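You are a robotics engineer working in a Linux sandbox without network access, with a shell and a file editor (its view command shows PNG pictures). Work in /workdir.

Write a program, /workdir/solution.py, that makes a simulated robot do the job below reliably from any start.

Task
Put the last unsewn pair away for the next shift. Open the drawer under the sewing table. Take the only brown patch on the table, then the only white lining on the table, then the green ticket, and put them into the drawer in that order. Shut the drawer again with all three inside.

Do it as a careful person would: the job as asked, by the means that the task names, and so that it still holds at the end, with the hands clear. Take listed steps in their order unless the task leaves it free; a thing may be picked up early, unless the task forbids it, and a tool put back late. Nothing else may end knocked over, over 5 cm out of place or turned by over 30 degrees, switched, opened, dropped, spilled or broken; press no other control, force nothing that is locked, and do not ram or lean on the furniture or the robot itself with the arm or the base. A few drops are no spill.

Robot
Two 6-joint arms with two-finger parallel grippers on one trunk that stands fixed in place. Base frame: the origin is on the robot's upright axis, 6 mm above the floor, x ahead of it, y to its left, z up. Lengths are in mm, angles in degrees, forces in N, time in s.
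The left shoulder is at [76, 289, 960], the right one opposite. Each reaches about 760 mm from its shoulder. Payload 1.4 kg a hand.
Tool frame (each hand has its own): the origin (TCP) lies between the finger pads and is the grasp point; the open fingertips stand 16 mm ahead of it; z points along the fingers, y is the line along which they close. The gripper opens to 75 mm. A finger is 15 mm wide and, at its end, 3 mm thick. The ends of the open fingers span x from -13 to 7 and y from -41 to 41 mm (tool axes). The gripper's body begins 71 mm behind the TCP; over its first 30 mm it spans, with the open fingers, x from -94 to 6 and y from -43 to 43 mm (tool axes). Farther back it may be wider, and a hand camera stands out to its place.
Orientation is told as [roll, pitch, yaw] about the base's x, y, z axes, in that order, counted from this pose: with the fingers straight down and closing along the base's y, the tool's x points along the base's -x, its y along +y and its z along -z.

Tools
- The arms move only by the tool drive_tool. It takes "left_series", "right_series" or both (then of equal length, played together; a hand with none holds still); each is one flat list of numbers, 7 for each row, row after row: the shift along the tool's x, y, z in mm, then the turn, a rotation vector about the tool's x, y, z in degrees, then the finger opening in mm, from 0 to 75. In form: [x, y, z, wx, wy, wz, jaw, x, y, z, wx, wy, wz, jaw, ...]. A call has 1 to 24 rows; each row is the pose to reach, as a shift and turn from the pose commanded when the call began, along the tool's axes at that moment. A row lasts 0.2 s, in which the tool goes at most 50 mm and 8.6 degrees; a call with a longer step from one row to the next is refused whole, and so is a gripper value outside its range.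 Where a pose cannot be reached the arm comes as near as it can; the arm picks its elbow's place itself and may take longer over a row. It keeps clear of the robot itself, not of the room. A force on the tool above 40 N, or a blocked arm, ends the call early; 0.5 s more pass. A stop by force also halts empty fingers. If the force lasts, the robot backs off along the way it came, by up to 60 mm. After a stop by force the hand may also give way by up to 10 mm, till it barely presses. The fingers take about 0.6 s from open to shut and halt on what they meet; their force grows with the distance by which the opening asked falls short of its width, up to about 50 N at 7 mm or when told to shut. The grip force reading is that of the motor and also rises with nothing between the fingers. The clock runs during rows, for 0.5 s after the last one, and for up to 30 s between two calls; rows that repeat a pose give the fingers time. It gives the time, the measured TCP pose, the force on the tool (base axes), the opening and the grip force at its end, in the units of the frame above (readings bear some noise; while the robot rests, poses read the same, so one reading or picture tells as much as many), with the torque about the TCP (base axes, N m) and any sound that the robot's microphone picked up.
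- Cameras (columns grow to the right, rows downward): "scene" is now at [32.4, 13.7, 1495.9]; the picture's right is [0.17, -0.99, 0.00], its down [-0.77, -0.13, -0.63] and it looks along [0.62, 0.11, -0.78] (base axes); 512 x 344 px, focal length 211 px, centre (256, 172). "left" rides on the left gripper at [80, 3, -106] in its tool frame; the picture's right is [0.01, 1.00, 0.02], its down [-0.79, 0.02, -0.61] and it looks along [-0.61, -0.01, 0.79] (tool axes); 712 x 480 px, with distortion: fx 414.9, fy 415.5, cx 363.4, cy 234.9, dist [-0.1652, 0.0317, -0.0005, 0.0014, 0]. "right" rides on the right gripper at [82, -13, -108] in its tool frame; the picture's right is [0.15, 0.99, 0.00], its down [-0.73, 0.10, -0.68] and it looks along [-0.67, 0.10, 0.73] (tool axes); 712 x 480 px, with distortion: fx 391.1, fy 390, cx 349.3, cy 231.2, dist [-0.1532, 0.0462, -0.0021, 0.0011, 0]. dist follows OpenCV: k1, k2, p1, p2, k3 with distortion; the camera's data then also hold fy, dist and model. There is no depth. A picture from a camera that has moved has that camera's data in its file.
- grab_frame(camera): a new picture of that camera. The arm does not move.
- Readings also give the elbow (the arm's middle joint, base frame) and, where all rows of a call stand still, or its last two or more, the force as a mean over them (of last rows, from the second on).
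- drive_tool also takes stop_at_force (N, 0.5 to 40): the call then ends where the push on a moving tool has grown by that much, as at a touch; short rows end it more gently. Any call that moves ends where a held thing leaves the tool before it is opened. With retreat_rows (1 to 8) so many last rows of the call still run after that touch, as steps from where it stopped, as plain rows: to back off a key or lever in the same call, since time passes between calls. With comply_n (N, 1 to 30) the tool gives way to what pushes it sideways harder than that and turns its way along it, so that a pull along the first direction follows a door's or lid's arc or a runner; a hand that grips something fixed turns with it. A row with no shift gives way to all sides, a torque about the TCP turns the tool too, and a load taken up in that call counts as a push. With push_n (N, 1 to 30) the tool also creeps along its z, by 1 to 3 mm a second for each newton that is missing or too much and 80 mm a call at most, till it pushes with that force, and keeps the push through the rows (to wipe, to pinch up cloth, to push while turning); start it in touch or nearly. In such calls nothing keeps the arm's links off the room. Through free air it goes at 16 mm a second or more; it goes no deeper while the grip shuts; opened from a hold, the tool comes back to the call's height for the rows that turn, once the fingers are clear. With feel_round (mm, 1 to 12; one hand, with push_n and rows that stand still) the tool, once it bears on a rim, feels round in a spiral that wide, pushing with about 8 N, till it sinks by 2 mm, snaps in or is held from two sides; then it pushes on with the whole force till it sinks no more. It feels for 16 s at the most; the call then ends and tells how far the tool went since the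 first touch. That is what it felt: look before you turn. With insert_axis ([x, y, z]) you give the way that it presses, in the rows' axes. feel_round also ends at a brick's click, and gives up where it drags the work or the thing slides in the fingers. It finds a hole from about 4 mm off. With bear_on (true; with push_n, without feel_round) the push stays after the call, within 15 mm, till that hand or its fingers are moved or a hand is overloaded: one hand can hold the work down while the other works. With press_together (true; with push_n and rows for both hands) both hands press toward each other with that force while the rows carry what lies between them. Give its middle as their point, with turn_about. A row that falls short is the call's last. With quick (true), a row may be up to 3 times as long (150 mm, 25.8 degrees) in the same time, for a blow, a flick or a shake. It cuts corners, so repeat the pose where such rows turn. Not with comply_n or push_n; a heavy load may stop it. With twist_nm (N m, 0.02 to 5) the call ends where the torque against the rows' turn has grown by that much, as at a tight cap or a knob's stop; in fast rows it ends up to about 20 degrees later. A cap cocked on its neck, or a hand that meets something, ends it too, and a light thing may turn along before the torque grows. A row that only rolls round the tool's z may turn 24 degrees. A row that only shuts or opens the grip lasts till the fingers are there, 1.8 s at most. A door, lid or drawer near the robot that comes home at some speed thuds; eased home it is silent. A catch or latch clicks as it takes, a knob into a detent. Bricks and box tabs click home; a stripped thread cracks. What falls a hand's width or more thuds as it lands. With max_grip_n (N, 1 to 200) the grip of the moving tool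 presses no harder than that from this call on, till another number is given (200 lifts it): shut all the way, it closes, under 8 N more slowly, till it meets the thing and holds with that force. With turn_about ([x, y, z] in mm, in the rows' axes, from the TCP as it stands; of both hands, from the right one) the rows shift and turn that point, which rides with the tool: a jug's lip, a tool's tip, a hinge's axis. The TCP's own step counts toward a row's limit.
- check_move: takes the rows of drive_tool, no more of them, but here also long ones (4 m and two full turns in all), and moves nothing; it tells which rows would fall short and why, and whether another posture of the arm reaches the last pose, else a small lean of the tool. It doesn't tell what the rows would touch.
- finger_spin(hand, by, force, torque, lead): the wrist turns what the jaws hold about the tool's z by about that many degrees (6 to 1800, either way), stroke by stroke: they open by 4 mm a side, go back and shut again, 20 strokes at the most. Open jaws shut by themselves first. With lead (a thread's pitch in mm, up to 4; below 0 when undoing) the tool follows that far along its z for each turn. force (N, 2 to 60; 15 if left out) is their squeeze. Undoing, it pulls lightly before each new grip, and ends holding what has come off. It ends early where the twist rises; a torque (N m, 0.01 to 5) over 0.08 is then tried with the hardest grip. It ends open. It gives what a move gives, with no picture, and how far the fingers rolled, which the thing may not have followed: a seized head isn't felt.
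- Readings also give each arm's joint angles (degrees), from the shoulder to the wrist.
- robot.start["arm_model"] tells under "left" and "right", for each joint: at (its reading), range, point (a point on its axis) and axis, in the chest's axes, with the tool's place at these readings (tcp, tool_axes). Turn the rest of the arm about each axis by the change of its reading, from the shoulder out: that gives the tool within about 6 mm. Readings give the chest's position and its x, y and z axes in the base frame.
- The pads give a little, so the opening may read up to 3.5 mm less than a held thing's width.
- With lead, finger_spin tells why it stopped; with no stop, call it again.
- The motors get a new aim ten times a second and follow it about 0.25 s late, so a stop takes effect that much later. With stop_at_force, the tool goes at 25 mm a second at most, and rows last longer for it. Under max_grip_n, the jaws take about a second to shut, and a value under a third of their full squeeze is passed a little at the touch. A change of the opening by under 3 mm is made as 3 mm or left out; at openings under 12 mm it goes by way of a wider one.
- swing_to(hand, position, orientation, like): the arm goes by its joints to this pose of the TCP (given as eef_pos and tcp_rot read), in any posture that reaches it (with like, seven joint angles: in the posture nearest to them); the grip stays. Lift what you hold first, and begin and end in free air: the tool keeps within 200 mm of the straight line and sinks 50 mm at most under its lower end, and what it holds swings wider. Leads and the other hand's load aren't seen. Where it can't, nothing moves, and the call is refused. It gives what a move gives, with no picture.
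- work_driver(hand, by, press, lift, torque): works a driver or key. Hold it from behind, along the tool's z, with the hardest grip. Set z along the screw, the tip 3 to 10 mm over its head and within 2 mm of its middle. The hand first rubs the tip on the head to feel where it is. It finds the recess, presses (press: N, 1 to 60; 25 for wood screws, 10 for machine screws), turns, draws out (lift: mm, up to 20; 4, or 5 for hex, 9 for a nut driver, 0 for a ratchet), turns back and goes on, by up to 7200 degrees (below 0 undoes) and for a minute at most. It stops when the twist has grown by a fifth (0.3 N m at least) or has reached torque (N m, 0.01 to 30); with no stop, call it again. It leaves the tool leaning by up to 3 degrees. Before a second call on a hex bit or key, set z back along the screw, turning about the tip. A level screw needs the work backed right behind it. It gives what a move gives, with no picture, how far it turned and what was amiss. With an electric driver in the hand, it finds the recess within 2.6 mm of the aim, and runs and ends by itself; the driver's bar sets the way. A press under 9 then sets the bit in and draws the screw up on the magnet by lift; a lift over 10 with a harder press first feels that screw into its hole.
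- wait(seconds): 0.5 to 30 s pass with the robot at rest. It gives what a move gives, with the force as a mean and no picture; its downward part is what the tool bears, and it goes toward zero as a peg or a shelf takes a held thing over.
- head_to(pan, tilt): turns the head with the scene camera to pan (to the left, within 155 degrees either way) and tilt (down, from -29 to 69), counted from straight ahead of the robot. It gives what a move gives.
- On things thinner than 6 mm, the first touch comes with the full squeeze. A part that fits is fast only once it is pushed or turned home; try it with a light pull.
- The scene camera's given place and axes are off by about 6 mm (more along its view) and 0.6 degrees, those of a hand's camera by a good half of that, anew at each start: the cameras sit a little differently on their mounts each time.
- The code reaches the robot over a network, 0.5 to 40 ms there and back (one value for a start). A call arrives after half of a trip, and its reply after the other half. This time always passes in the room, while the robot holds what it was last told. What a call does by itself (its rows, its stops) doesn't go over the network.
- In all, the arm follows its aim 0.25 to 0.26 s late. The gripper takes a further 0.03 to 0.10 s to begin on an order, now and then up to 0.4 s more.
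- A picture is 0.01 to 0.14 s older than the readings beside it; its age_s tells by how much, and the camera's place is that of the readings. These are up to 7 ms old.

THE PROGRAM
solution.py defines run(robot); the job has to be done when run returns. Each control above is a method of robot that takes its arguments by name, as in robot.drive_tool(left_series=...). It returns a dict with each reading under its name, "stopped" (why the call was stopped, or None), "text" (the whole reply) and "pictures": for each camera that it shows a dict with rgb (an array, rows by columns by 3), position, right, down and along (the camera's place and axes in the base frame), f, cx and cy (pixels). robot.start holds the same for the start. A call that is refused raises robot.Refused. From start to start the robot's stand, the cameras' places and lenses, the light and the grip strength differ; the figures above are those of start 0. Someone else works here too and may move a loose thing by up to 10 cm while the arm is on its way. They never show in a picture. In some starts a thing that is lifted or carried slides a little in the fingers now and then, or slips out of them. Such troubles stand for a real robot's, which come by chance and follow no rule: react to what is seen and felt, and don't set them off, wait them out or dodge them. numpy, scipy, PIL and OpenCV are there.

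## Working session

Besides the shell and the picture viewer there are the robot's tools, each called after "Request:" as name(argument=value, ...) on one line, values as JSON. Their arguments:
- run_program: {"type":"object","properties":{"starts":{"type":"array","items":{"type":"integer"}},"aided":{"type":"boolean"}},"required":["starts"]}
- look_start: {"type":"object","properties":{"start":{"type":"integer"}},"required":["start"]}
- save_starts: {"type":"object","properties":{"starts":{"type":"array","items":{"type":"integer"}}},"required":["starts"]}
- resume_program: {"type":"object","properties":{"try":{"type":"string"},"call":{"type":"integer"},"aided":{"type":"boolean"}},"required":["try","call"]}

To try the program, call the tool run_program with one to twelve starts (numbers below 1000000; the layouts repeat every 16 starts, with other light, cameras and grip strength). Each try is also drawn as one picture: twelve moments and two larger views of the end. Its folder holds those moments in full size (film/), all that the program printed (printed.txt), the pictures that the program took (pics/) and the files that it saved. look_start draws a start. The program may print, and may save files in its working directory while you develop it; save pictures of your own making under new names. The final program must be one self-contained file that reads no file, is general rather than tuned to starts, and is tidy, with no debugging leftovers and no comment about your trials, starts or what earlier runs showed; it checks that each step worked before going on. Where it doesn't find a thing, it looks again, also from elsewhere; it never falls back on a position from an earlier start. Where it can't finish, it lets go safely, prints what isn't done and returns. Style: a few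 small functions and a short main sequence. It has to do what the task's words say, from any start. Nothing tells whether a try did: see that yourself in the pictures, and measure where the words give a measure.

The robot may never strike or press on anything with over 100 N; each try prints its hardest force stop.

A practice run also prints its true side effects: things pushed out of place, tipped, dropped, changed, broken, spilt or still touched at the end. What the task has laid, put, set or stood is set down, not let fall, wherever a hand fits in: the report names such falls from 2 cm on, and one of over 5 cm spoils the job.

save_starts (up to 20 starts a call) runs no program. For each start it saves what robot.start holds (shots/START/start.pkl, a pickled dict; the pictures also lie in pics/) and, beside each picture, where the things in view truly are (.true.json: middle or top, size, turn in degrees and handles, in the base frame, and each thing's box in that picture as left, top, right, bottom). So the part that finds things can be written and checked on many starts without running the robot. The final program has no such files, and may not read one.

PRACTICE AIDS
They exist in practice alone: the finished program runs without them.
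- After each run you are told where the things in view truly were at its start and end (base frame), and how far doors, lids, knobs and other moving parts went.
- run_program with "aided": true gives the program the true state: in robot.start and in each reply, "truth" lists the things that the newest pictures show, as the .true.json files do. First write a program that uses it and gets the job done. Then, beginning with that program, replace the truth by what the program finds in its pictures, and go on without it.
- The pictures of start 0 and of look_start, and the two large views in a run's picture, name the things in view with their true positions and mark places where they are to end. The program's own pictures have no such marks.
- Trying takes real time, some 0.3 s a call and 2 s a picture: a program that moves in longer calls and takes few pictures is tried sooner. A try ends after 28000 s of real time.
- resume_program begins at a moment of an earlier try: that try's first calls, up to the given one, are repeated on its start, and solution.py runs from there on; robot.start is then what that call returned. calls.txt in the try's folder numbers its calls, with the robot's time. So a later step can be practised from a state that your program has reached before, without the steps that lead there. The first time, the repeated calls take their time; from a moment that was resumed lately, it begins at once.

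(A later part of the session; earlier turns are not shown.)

View /workdir/runs/009_start0/film.png

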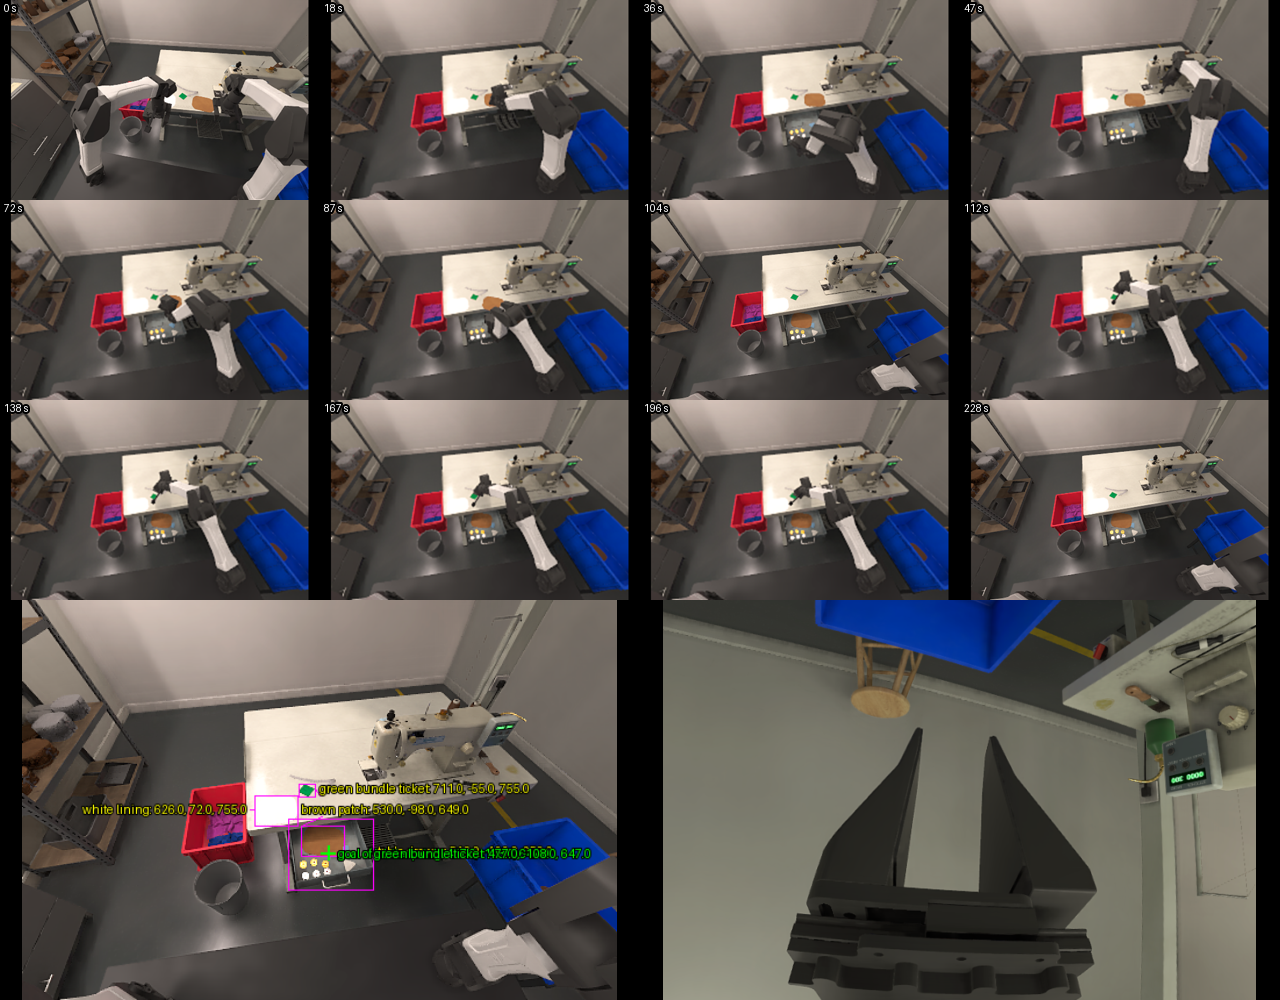

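```bash
cd /workdir && cat src/10_head.py src/20_arm.py
```

```text
"""Put the brown patch, the white lining and the green ticket into the sewing table's drawer.

Each piece is slid part way over the table's front edge, taken by its faces and laid down.

Table frame (mm): the origin lies on the top's front edge above the drawer's middle;
u runs into the table, v along the edge to the left, w up.
"""
from contextlib import suppress
from functools import partial
from itertools import product

import cv2
import numpy as np
from scipy import ndimage, optimize
from scipy.spatial.transform import Rotation

PATCH, LINING, TICKET = "brown patch", "white lining", "green ticket"
SIZES = {PATCH: (135, 165), LINING: (127, 157), TICKET: (52, 52)}  # roughly

# The furniture's build; where it stands is found by the cameras and by touch.
TOP = ((0, -945, -40), (825, 280, 0))
MACHINE = ((105, -900, 0), (330, -250, 275))
THREAD_STAND = ((300, -945, 0), (560, -600, 900))
USUAL_HEIGHT = 760
HANDLE = np.array([-14.5, 0.0, -82.0])  # middle of the bar when the drawer is shut
DRAWER_FLOOR = -108
PULL, OPEN_ENOUGH = 215, 165
OVERHANG = 20  # enough to grip, too little for cloth to droop or card to tip

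# The robot's build: the plate under its shoulders, and balls (x, y, z, radius) round a hand.
PLATE = ((-150, -415, 855), (160, 415, 895))
HAND = np.array([(-25, 12, -60, 20), (-25, -12, -60, 20), (-20, 24, -90, 22), (-20, -24, -90, 22),
                 (-68, 24, -90, 26), (-68, -24, -90, 26), (-44, 0, -125, 35), (-44, 0, -166, 38),
                 (30, 0, -120, 18), (88, 0, -116, 30)], float)
FINGER = np.array([(x, y, 17) for x in (-12, 6) for y in (-2, 4)]
                  + [(x, y, z) for x in (-50, -8) for y in (-2, 36) for z in (-58, -75)], float)
TIP = np.array([-3.0, 0.0, 16.0])  # the fingertips' middle in the tool frame
FINGERS_DOWN = np.diag([-1.0, 1.0, -1.0])
FINGERS_AHEAD = np.array([[0.0, 0, 1], [0, 1, 0], [-1, 0, 0]])
UP = np.array([0.0, 0.0, 1.0])


class Trouble(Exception):
    """A step could not be done."""


# ---------------------------------------------------------------- geometry

def turn(vector):
    return cv2.Rodrigues(np.radians(np.asarray(vector, float)))[0]


def turn_vector(matrix):
    return Rotation.from_matrix(matrix).as_rotvec(degrees=True)


def length(vector):
    return float(np.linalg.norm(vector))


def box_distance(points, box):
    excess = np.maximum(np.array(box[0]) - points, points - np.array(box[1]))
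    return np.linalg.norm(np.maximum(excess, 0), axis=1) + np.minimum(excess.max(axis=1), 0)


class Table:
    """The table frame, and how far the drawer stands out."""

    def __init__(self, origin, axes, pulled=0.0):
        self.origin, self.axes, self.pulled = np.array(origin, float), axes, pulled

    def base(self, local):
        return self.origin + np.asarray(local, float) @ self.axes.T

    def local(self, base):
        return (np.asarray(base) - self.origin) @ self.axes

    def shifted(self, shift, rotation=(0, 0, 0)):
        return Table(self.base(shift), self.axes @ turn(rotation), self.pulled)

    def pose(self, tip, dip, lean, roll, back=0.0):
        """A hand pose `back` short of `tip`: the fingers dip below u, lean toward v and roll."""
        axes = self.axes @ turn([0, dip, 0]) @ turn([0, 0, lean]) @ turn([roll, 0, 0]) @ FINGERS_AHEAD
        return self.base(tip) - back * axes[:, 2], axes

    def handle(self):
        return HANDLE - (self.pulled, 0, 0)

    def with_drawer(self, pulled):
        return Table(self.origin, self.axes, pulled)

    def distance(self, points):
        front, points = 18 - self.pulled, self.local(points)
        walls = [((front, -133, -112), (front + 5, 133, -50)),
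                 ((front, 127, -112), (30, 133, -50)), ((front, -133, -112), (30, -127, -50))]
        return np.min([box_distance(points, box) for box in (TOP, MACHINE, THREAD_STAND, *walls)], axis=0)


# ---------------------------------------------------------------- arms

class Chain:
    """One arm's kinematics. A pose is the fingertips' place and the tool's axes.

    Angles count from the posture with the upper arm upright and all the rest pointing ahead.
    """

    def __init__(self, start, side):
        model = start["arm_model"][side]
        used = [i for i, (low, high) in enumerate(model["range"]) if high > low]
        home = np.array([0, 0, 90, 0, 90, 0])
        points = np.vstack([np.array(model["point"])[used], model["tcp"]]) + start["chest position"]
        axes = np.array(model["axis"])[used]
        for i, angle in enumerate(home - np.array(model["at"])[used]):
            rotation = turn(axes[i] * angle)
            points[i + 1:] = points[i] + (points[i + 1:] - points[i]) @ rotation.T
            axes[i + 1:] = axes[i + 1:] @ rotation.T
        signs = np.sign(axes.sum(axis=1, keepdims=True))
        self.limits = np.sort((np.array(model["range"])[used] - home[:, None]) * signs)
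        points[4, 2] = points[5, 2]
        points[5] = points[4]
        points[6] += FINGERS_AHEAD @ TIP
        self.foot, self.links = points[0], np.diff(points, axis=0)

    def forward(self, angles):
        """The joints' places, ending with the fingertips, and the tool's axes."""
        places, rotation = [self.foot], np.eye(3)
        for axis, angle, link in zip(np.eye(3)[[2, 1, 1, 1, 2, 0]], angles, self.links):
            rotation = rotation @ turn(axis * angle)
            places.append(places[-1] + rotation @ link)
        return np.array(places), rotation @ FINGERS_AHEAD

    def pose(self, angles):
        places, axes = self.forward(angles)
        return places[-1], axes

    def inverse(self, pose):
        """The angles for a pose, and how many degrees they keep from their ends."""
        rotation = pose[1] @ FINGERS_AHEAD.T
        wrist = pose[0] - rotation @ self.links[5] - self.foot
        swing = np.arctan2(wrist[1], wrist[0])
        m = turn([0, 0, -np.degrees(swing)]) @ rotation
        pitch = np.arctan2(-m[2, 0], m[0, 0])
        upper, fore, neck = np.linalg.norm(self.links[1:4], axis=1)
        out = np.hypot(*wrist[:2]) - neck * np.cos(pitch) - self.links[0, 0]
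        up = wrist[2] + neck * np.sin(pitch) - self.links[0, 2]
        bend = np.arccos(np.clip((out ** 2 + up ** 2 - upper ** 2 - fore ** 2) / (2 * upper * fore), -1, 1))
        shoulder = np.arctan2(out, up) - np.arctan2(fore * np.sin(bend), upper + fore * np.cos(bend))
        elbow = bend - np.arctan2(self.links[2, 0], self.links[2, 2])
        angles = np.degrees([swing, shoulder, elbow, pitch - shoulder - elbow,
                             np.arcsin(np.clip(m[1, 0], -1, 1)), np.arctan2(-m[1, 2], m[1, 1])])
        spare = min(np.min(angles - self.limits[:, 0]), np.min(self.limits[:, 1] - angles))
        return angles, min(spare, np.degrees(bend) - 22)

    def room(self, table, pose, jaw=0.0):
        """How easily a pose is taken: the least of its clearance and its joints' spare travel."""
        angles, spare = self.inverse(pose)
        if spare < -3:
            return 3 * spare
        places, axes = self.forward(angles)
        hand = HAND[:, :3] - TIP
        hand[:2, 1] += (jaw / 2, -jaw / 2)
        balls = np.vstack([places[-1] + hand @ axes.T, np.linspace(places[2], places[3], 4)])
        gaps = np.minimum(table.distance(balls), box_distance(balls, PLATE) - 15)
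        return min(3 * spare, np.min(gaps - np.r_[HAND[:, 3], 45, 35, 35, 50]))


class Arm:
    """Moves one hand. `aim` is the pose that it was last told to take, `level` the height (w)
    that it read when it last touched the top."""

    def __init__(self, robot, side):
        self.robot, self.side = robot, side
        self.chain = Chain(robot.start, side)
        self.reading = robot.start
        self.aim, self.jaw, self.level = self.pose(), self.width(), 0.0

    def pose(self):
        angles = self.reading[self.side + "_tcp_rot"]
        axes = Rotation.from_euler("xyz", angles, degrees=True).as_matrix() @ FINGERS_DOWN
        return self.reading[self.side + "_eef_pos"] + axes @ TIP, axes

    def width(self):
        return float(np.clip(self.reading[self.side + "_gripper_width"], 0, 75))

    def holds(self):
        """Whether the shut fingers have a sheet between them."""
        return 0.5 < self.width() < 6

    def look(self):
        """A picture from the hand's camera, with a mask of what the gripper hides in it."""
        picture = dict(self.robot.grab_frame(camera=self.side)["pictures"][self.side])
        place, axes = self.pose()
        finger = FINGER + (0, self.width() / 2, 0)
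        hidden = np.zeros(picture["rgb"].shape[:2], np.uint8)
        for part in (finger, finger * (1, -1, 1)):
            corners = np.column_stack(project(picture, place + (part - TIP) @ axes.T))
            cv2.fillConvexPoly(hidden, cv2.convexHull(np.int32(corners)), 1)
        return dict(picture, hidden=hidden > 0)

    def follow(self, poses, **options):
        """Drive through poses, one a row. False if the robot stopped on the way."""
        for first in range(0, len(poses), 18):
            part = poses[first:first + 18]
            place, axes = self.aim
            rows = [np.r_[(p - a @ TIP - place) @ axes + TIP, turn_vector(axes.T @ a), self.jaw]
                    for p, a in part]
            self.reading = self.robot.drive_tool(**{self.side + "_series": np.ravel(rows).tolist()}, **options)
            self.aim = part[-1]
            if self.reading["stopped"] or f"row {len(part)}:" in self.reading["text"]:
                self.aim = self.pose()
                return False
        return True

    def line(self, pose, step=30.0, hold=0, **options):
        """Go straight to a pose, `step` mm a row, and stay there for `hold` rows."""
        place, axes = self.aim
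        shift, rotation = pose[0] - place, turn_vector(pose[1] @ axes.T)
        count = int(max(length(shift) / step, length(rotation) / min(7, step / 2))) + 1
        poses = [(place + shift * i / count, turn(rotation * i / count) @ axes) for i in range(1, count + 1)]
        return self.follow(poses + [pose] * hold, **options)

    def shift(self, by, step=30.0, **options):
        return self.line((self.aim[0] + by, self.aim[1]), step, **options)

    def reach(self, pose, step=30.0):
        """Go straight to a pose in free air and make up for what the soft joints leave."""
        arrived = self.line(pose, step)
        miss = pose[0] - self.pose()[0]
        return self.shift(miss) if arrived and 2.5 < length(miss) < 20 else arrived

    def touch(self, direction, most):
        """Creep on in a direction till the hand is held up. False if it meets nothing."""
        gone = [self.pose()[0] @ direction]
        while 6 * len(gone) < most + 18:
            if not self.shift(6 * direction):
                return True
            gone.append(self.pose()[0] @ direction)
            if len(gone) > 2 and gone[-1] - gone[-3] < 3.5:
                return True
        return False

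    def relax(self):
        """Stop pressing on what the hand touches."""
        self.line(self.pose(), 12)

    def grip(self, jaw, **options):
        self.jaw = jaw
        self.follow([self.aim] * 2, **options)

    def sweep(self, postures):
        """Closely spaced poses along straight joint moves through some postures."""
        poses = []
        for a, b in zip(postures, postures[1:]):
            fine = [self.chain.pose(q) for q in np.linspace(a, b, 9)]
            widest = max(max(length(q[0] - p[0]) / 42, length(turn_vector(p[1].T @ q[1])) / 7.5)
                         for p, q in zip(fine, fine[1:]))
            poses += [self.chain.pose(q) for q in np.linspace(a, b, int(8 * widest) + 2)[1:]]
        return poses

    def travel(self, table, pose):
        """Go to a pose through free air by the shortest of a few ways that keeps clear."""
        def posture(end, rise=0.0):
            angles = self.chain.inverse((end[0] + UP * rise, end[1]))[0]
            return np.clip(angles, *(self.chain.limits + (4, -4)).T) if rise else angles

        def clearance(way):
            tips = np.array([place + axes[:, 1] * self.jaw * side for place, axes in way for side in (-0.5, 0.5)])
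            return min(table.distance(tips).min() - 8, *(self.chain.room(table, p, self.jaw) for p in way))

        here, there = posture(self.aim), posture(pose)
        detours = [[], [posture(pose, 70)], [posture(self.aim, 70)]]
        detours += [[posture(self.aim, rise), posture(pose, rise)] for rise in (70, 140)]
        detours += [[posture(self.aim, 70), raised(here[0]), raised(there[0]), posture(pose, 70)]]
        ways = [self.sweep([here, *detour, there]) for detour in detours]
        enough = min(30, clearance([self.aim, pose]) - 3)
        way = max(ways, key=lambda w: min(clearance(w), enough))
        if not self.follow(way[:-1] + [pose]):
            raise Trouble(f"the {self.side} arm was stopped on its way")


def raised(swing):
    """The posture that holds a hand high and near its shoulder."""
    return np.array([swing, -10.0, -10, 78, 0, 0])


class Cell:
    """The robot with its two arms, and what it knows of the table."""

    def __init__(self, robot):
        self.robot = robot
        self.arms = [Arm(robot, "left"), Arm(robot, "right")]
        self.table = None
        self.busy = None

    def look(self):
        """A picture from the head, with the hands out of the way."""
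        self.use(None)
        return self.robot.grab_frame(camera="scene")["pictures"]["scene"]

    def park(self, arm):
        """Hold a hand high and turned away from the work."""
        toward = self.table.origin - arm.chain.foot
        swing = np.degrees(np.arctan2(toward[1], toward[0])) + (95 if arm.side == "left" else -95)
        arm.travel(self.table, arm.chain.pose(raised(np.clip(swing, -115, 115))))

    def use(self, arm):
        if self.busy not in (None, arm):
            self.park(self.busy)
        self.busy = arm

    def choose(self, what, options, stages, cost):
        """The arm and option whose stages, each (table, pose, jaw), are reached best and cheapest."""
        offers = sorted(((cost(*option) + (0 if arm is self.busy else 3), i, option)
                         for option in options for i, arm in enumerate(self.arms)))
        best, best_score = None, -np.inf
        for price, i, option in offers:
            room = 30.0
            for stage in stages(*option):
                if room <= max(4, best_score + price):
                    break
                room = min(room, self.arms[i].chain.room(*stage))
            if room > max(4, best_score + price):
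                best, best_score = (self.arms[i], option), room - price
        if best is None:
            raise Trouble(f"no hand can reach to {what}")
        self.score = best_score + cost(*best[1]) + (0 if best[0] is self.busy else 3)
        return best
```

```bash
cd /workdir && cat src/30_vision.py src/35_pieces.py
```

```text
# ---------------------------------------------------------------- seeing

def project(picture, points):
    """Pixel columns and rows of base-frame points."""
    offset = points - picture["position"]
    depth = np.maximum(offset @ picture["along"], 1e-3)
    x, y = offset @ picture["right"] / depth, offset @ picture["down"] / depth
    k1, k2, p1, p2, k3 = picture.get("dist", np.zeros(5))
    r2 = x * x + y * y
    gain = 1 + r2 * (k1 + r2 * (k2 + r2 * k3))
    column = picture["cx"] + picture["f"] * (x * gain + 2 * p1 * x * y + p2 * (r2 + 2 * x * x))
    row = picture["cy"] + picture.get("fy", picture["f"]) * (y * gain + p1 * (r2 + 2 * y * y) + 2 * p2 * x * y)
    return np.where(r2 < 4, column, -9), np.where(r2 < 4, row, -9)


def sample(picture, image, points):
    """What an image holds where the points show in it; NaN for points out of view."""
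    column, row = project(picture, points)
    return ndimage.map_coordinates(image, [row, column], order=1, cval=np.nan)


def colours(picture, blur=0.7):
    """The logarithms of a picture's colours; NaN where the gripper hides the view."""
    image = np.log(cv2.GaussianBlur(picture["rgb"].astype(np.float32), (0, 0), blur) + 8)
    image[picture.get("hidden", False)] = np.nan
    return image


def brightness(picture, blur=0.7):
    return colours(picture, blur).mean(axis=2)


def grid(us, vs, ws=(0.0,)):
    return np.stack(np.meshgrid(us, vs, ws, indexing="ij"), axis=-1).squeeze()


def contrast(bright, dark, most):
    return np.clip(np.nan_to_num(bright - dark), -most, most) / most


def find_table(picture, enough):
    """The frame in which the top's bright rectangle fits best; None if not `enough` of its rim shows."""
    image, step = brightness(picture, 1.0), 10
    (_, right, _), (depth, left, _) = TOP
    us, vs = np.arange(100, 1700, step), np.arange(-1700, 1100, step)
    deep, wide = depth // step, (left - right) // step
    best = (0.0, None)
    for yaw in np.arange(-110, 111, 2.0):
        frame = Table((0, 0, USUAL_HEIGHT), turn([0, 0, yaw]))
        view = sample(picture, image, frame.base(grid(us, vs)))
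        along = np.cumsum(contrast(np.roll(view, -1, 0), np.roll(view, 2, 0), 0.5), axis=1)
        across = np.cumsum(contrast(np.roll(view, 1, 1), np.roll(view, -2, 1), 0.5), axis=0)
        long_sides, short_sides = along[:, wide:] - along[:, :-wide], across[deep:] - across[:-deep]
        back = ndimage.maximum_filter1d(-long_sides, 11, axis=0)
        score = (long_sides[:-deep] + short_sides[:, wide:] + back[deep:] / 2) / (1.5 * wide + deep)
        i, j = np.unravel_index(score.argmax(), score.shape)
        if score[i, j] > best[0]:
            best = (score[i, j], frame.shifted((us[i], vs[j + wide] - left, 0)))
    find_table.score = best[0]
    if best[0] < enough:
        return None
    table = best[1]
    for _ in range(2):
        table = find_edge(picture, table, 0, 0.0) or table
    offsets = np.arange(-40, 41.0)
    view = sample(picture, brightness(picture), table.base(grid(np.arange(25, 250, 5), left + offsets)))
    fall = np.nan_to_num(np.exp(view[:, :-6]) - np.exp(view[:, 6:])).mean(axis=0)
    return table.shifted((0, offsets[3 + fall.argmax()], 0))


def find_edge(picture, table, axis, v, covered=0.0):
    """The table frame, moved along u (axis 0) or w (axis 2) and turned onto the top's front edge
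    as it shows on both sides of v, where a stretch of it may be `covered`; or None."""
    image = brightness(picture)
    camera = table.local(picture["position"])
    offsets, slants, vs = np.arange(-40, 40.1, 1.0), np.arange(-10, 10.1, 0.25), np.arange(-270, 271, 6.0)
    vs = vs[np.abs(vs) >= covered / 2]
    points = np.zeros((len(offsets), len(slants), len(vs), 3))
    points[..., 1] = v + vs
    points[..., axis] = offsets[:, None, None] + np.tan(np.radians(slants))[:, None] * vs
    pixel = np.linalg.norm(grid([0], v + vs) - camera, axis=1, keepdims=True) / picture["f"]
    inward = np.array([camera[2], 0, -camera[0]]) / length(camera[::2]) * np.maximum(1.5, pixel)

    def rise(line):
        inner, outer, beyond = (sample(picture, image, table.base(line + k * inward)) for k in (1, -1, -3))
        return np.tanh(np.nan_to_num(inner - np.fmax(outer, beyond)) / 0.18), np.nan_to_num(inner)

    steps, level = rise(points)
    lit = np.clip(1 + 0.8 * (level - np.nanpercentile(image, 95)), 0.15, 1)
    upper = score = (steps * lit).mean(axis=2)
    if camera[0] < -20:  # the face's lower edge shows too and tells the two edges apart
        lower = rise(points + (0, 0, TOP[0][2]))[0].mean(axis=2)
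        score = upper + 0.5 * ndimage.maximum_filter(lower, (21, 17))
    i, j = np.unravel_index(score.argmax(), score.shape)
    find_edge.score = upper[i, j], offsets[i], slants[j]
    if upper[i, j] < 0.065:
        return None
    across = np.eye(3)[axis]
    return table.shifted(across * offsets[i] + (0, v, 0), np.cross((0, slants[j], 0), across)).shifted((0, -v, 0))


def handle_shape():
    """Points along the middle of the handle's bow, from the bar's middle, and its direction there."""
    half = np.array([(22, 44.5), (17, 44.5), (12, 44.5), (8, 43.5), (4.5, 41.5), (2, 39), (0.5, 35.5),
                     (0, 30), (0, 22), (0, 14), (0, 5)])
    points = np.c_[np.vstack([half, half[::-1] * (1, -1)]), np.zeros(2 * len(half))]
    return points, np.gradient(points, axis=0)


def handle_match(picture, image, table, places, tilt=(0, 0, 0)):
    """How much a bright bow stands out at each of the places (table frame)."""
    points, tangents = (part @ turn(tilt).T for part in handle_shape())
    sideways = np.cross(tangents, places.mean(axis=0) + points - table.local(picture["position"]))
    sideways /= np.linalg.norm(sideways, axis=1, keepdims=True)
    a, b, c, d, e = (sample(picture, image, table.base(places[:, None] + points + sideways * offset))
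                     for offset in (-8, -2.5, 0, 2.5, 8))
    middle = (b + c + d) / 3
    return np.minimum(np.tanh(np.nan_to_num(middle - a) / 0.4), np.tanh(np.nan_to_num(middle - e) / 0.4)).mean(axis=1)


def find_pull(picture, table):
    """How far the drawer stands out, by its handle in a head picture; None if that is hidden."""
    places = HANDLE + grid(np.arange(-240, 8.0), np.arange(-12, 13, 2.0)).reshape(-1, 3)
    score = handle_match(picture, brightness(picture, 0.4), table, places)
    find_pull.score = score.max(), places[score.argmax()]
    return HANDLE[0] - places[score.argmax(), 0] if score.max() > 0.3 else None


def find_handle(picture, table, within):
    """How far from its expected place a hand's camera sees the handle, or None."""
    image = brightness(picture, 1.5)
    steps = np.arange(-within, within + 1, 4.0)
    offsets = grid(steps, steps, steps).reshape(-1, 3)
    score = handle_match(picture, image, table, table.handle() + offsets)

    def misfit(x):
        doubt = np.sum((x[:3] / within) ** 2) * 0.03 + np.sum((x[3:] / 5) ** 2) * 0.01
        return doubt - handle_match(picture, image, table, table.handle() + x[None, :3], x[3:])[0]

    starts = [np.r_[offsets[i], 0, 0, 0] for i in np.argsort(-score)[:4]]
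    best = min((optimize.minimize(misfit, x, method="Nelder-Mead", options=dict(
        initial_simplex=np.vstack([x, x + 3 * np.eye(6)]), maxfev=250)) for x in starts), key=lambda r: r.fun)
    find_handle.score = -best.fun, best.x
    return best.x[:3] if best.fun < -0.3 else None


class Plan:
    """A picture laid flat on a level plane of the table frame. Colours are logarithms, counted
    from the top's own. A piece's outline is an array of places (u, v)."""

    CELL = 2.0

    def __init__(self, picture, table, level=0.0):
        places = grid(np.arange(-190, 380, self.CELL), np.arange(-360, 340, self.CELL), [level])
        rgb = np.array([sample(picture, image, table.base(places)) for image in cv2.split(colours(picture))])
        light = np.nan_to_num(rgb.mean(axis=0))
        rgb -= np.median(rgb[:, light >= np.percentile(light, 97) - 0.25], axis=1)[:, None, None]
        red, green, blue = rgb
        self.places, self.light, self.tint = places[..., :2], rgb.mean(axis=0), blue - (red + green) / 2
        self.masks = {
            PATCH: (red - blue > 0.22) & (green - blue > 0.04) & (red - green > 0.08) & (red > -1.5),
            LINING: (np.ptp(rgb, axis=0) < 0.2) & (self.light > -0.7),
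            TICKET: (green - red > 0.25) & (green - blue > 0.08) & (green > -1.6)}

    def outline(self, piece, near=None):
        """Where a piece lies on the top, or None."""
        if piece == LINING:
            return self.lining(near)
        labels, count = ndimage.label(ndimage.binary_opening(self.masks[piece], iterations=2))
        areas = np.bincount(labels[self.places[..., 0] > 0], minlength=count + 2)[1:] * self.CELL ** 2
        if areas.max() < 0.25 * np.prod(SIZES[piece]):
            return None
        return cv2.convexHull(self.places[labels == 1 + areas.argmax()].astype(np.float32))[:, 0].astype(float)

    def lining(self, near):
        """The lining is almost as pale as the top, so it is found by the faint steps round its shape.
        With `near`, it is known to lie there and any part of its rim will do."""
        def steps(field, faint):
            slopes = np.nan_to_num(np.gradient(cv2.GaussianBlur(field, (0, 0), 1.0)))
            slopes *= counted / np.sqrt(cv2.GaussianBlur((slopes ** 2).sum(axis=0), (0, 0), 3.0) + faint ** 2)
            return -np.gradient(slopes[0], axis=0) - np.gradient(slopes[1], axis=1)

        counted, allowed = ndimage.binary_erosion(self.masks[LINING], iterations=4), self.places[..., 0] > 0
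        if near is not None:
            counted, allowed = counted | (self.places[..., 0] < 4), np.linalg.norm(self.places - near, axis=-1) < 55
        layers = np.dstack([steps(self.tint, 0.004), steps(self.light, 0.006), self.masks[LINING]])

        def match(shape):
            rim = rounded_oblong(*shape)
            stamp = cv2.fillConvexPoly(np.zeros((121, 121), np.float32),
                                       np.int32(rim[:, ::-1] / self.CELL + 60.5), 1.0)
            tint, light, pale = np.moveaxis(cv2.filter2D(layers, -1, stamp, borderType=0), -1, 0)
            score = (np.maximum(tint, 0) + np.abs(light)) * allowed * (pale > 0.55 * stamp.sum())
            best = np.unravel_index(score.argmax(), score.shape)
            return score[best] * self.CELL / cv2.arcLength(np.float32(rim), True), shape, rim + self.places[best]

        def best_of(shapes):
            return max(map(match, shapes), key=lambda fit: fit[0])

        size = np.array(SIZES[LINING])
        fit = best_of(np.r_[size * scale, angle] for scale in (0.93, 1, 1.07) for angle in range(0, 180, 15))
        for change in np.vstack([np.diag([6, 6, 4]), np.diag([3, 3, 2])]):
            fit = best_of(fit[1] + change * k for k in range(-2, 3))
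        Plan.score = fit[:2]
        return fit[2] if fit[0] > (1.1 if near is None else 0.1) else None

    def in_drawer(self, piece):
        inside = (self.places[..., 0] < 10) & (np.abs(self.places[..., 1]) < 125)
        mask = ndimage.binary_opening(self.masks[piece] & inside, iterations=4)
        return mask.sum() * self.CELL ** 2 > 0.25 * np.prod(SIZES[piece])

    def crossing(self, piece):
        """The middle (v) of where a coloured piece crosses the top's front edge, or None."""
        cells = self.places[self.masks[piece] & (np.abs(self.places[..., 0] + 8) < 7)]
        return np.median(cells[:, 1]) if len(cells) > 12 else None


def rounded_oblong(depth, width, angle):
    round_about = np.linspace(0, 2 * np.pi, 64, endpoint=False)
    circle = np.c_[np.cos(round_about), np.sin(round_about)]
    rim = circle / np.sum(circle ** 4, axis=1, keepdims=True) ** 0.25 * (depth / 2, width / 2)
    return rim @ turn([0, 0, angle])[:2, :2].T


def middle(outline):
    return (outline.min(axis=0) + outline.max(axis=0)) / 2
```

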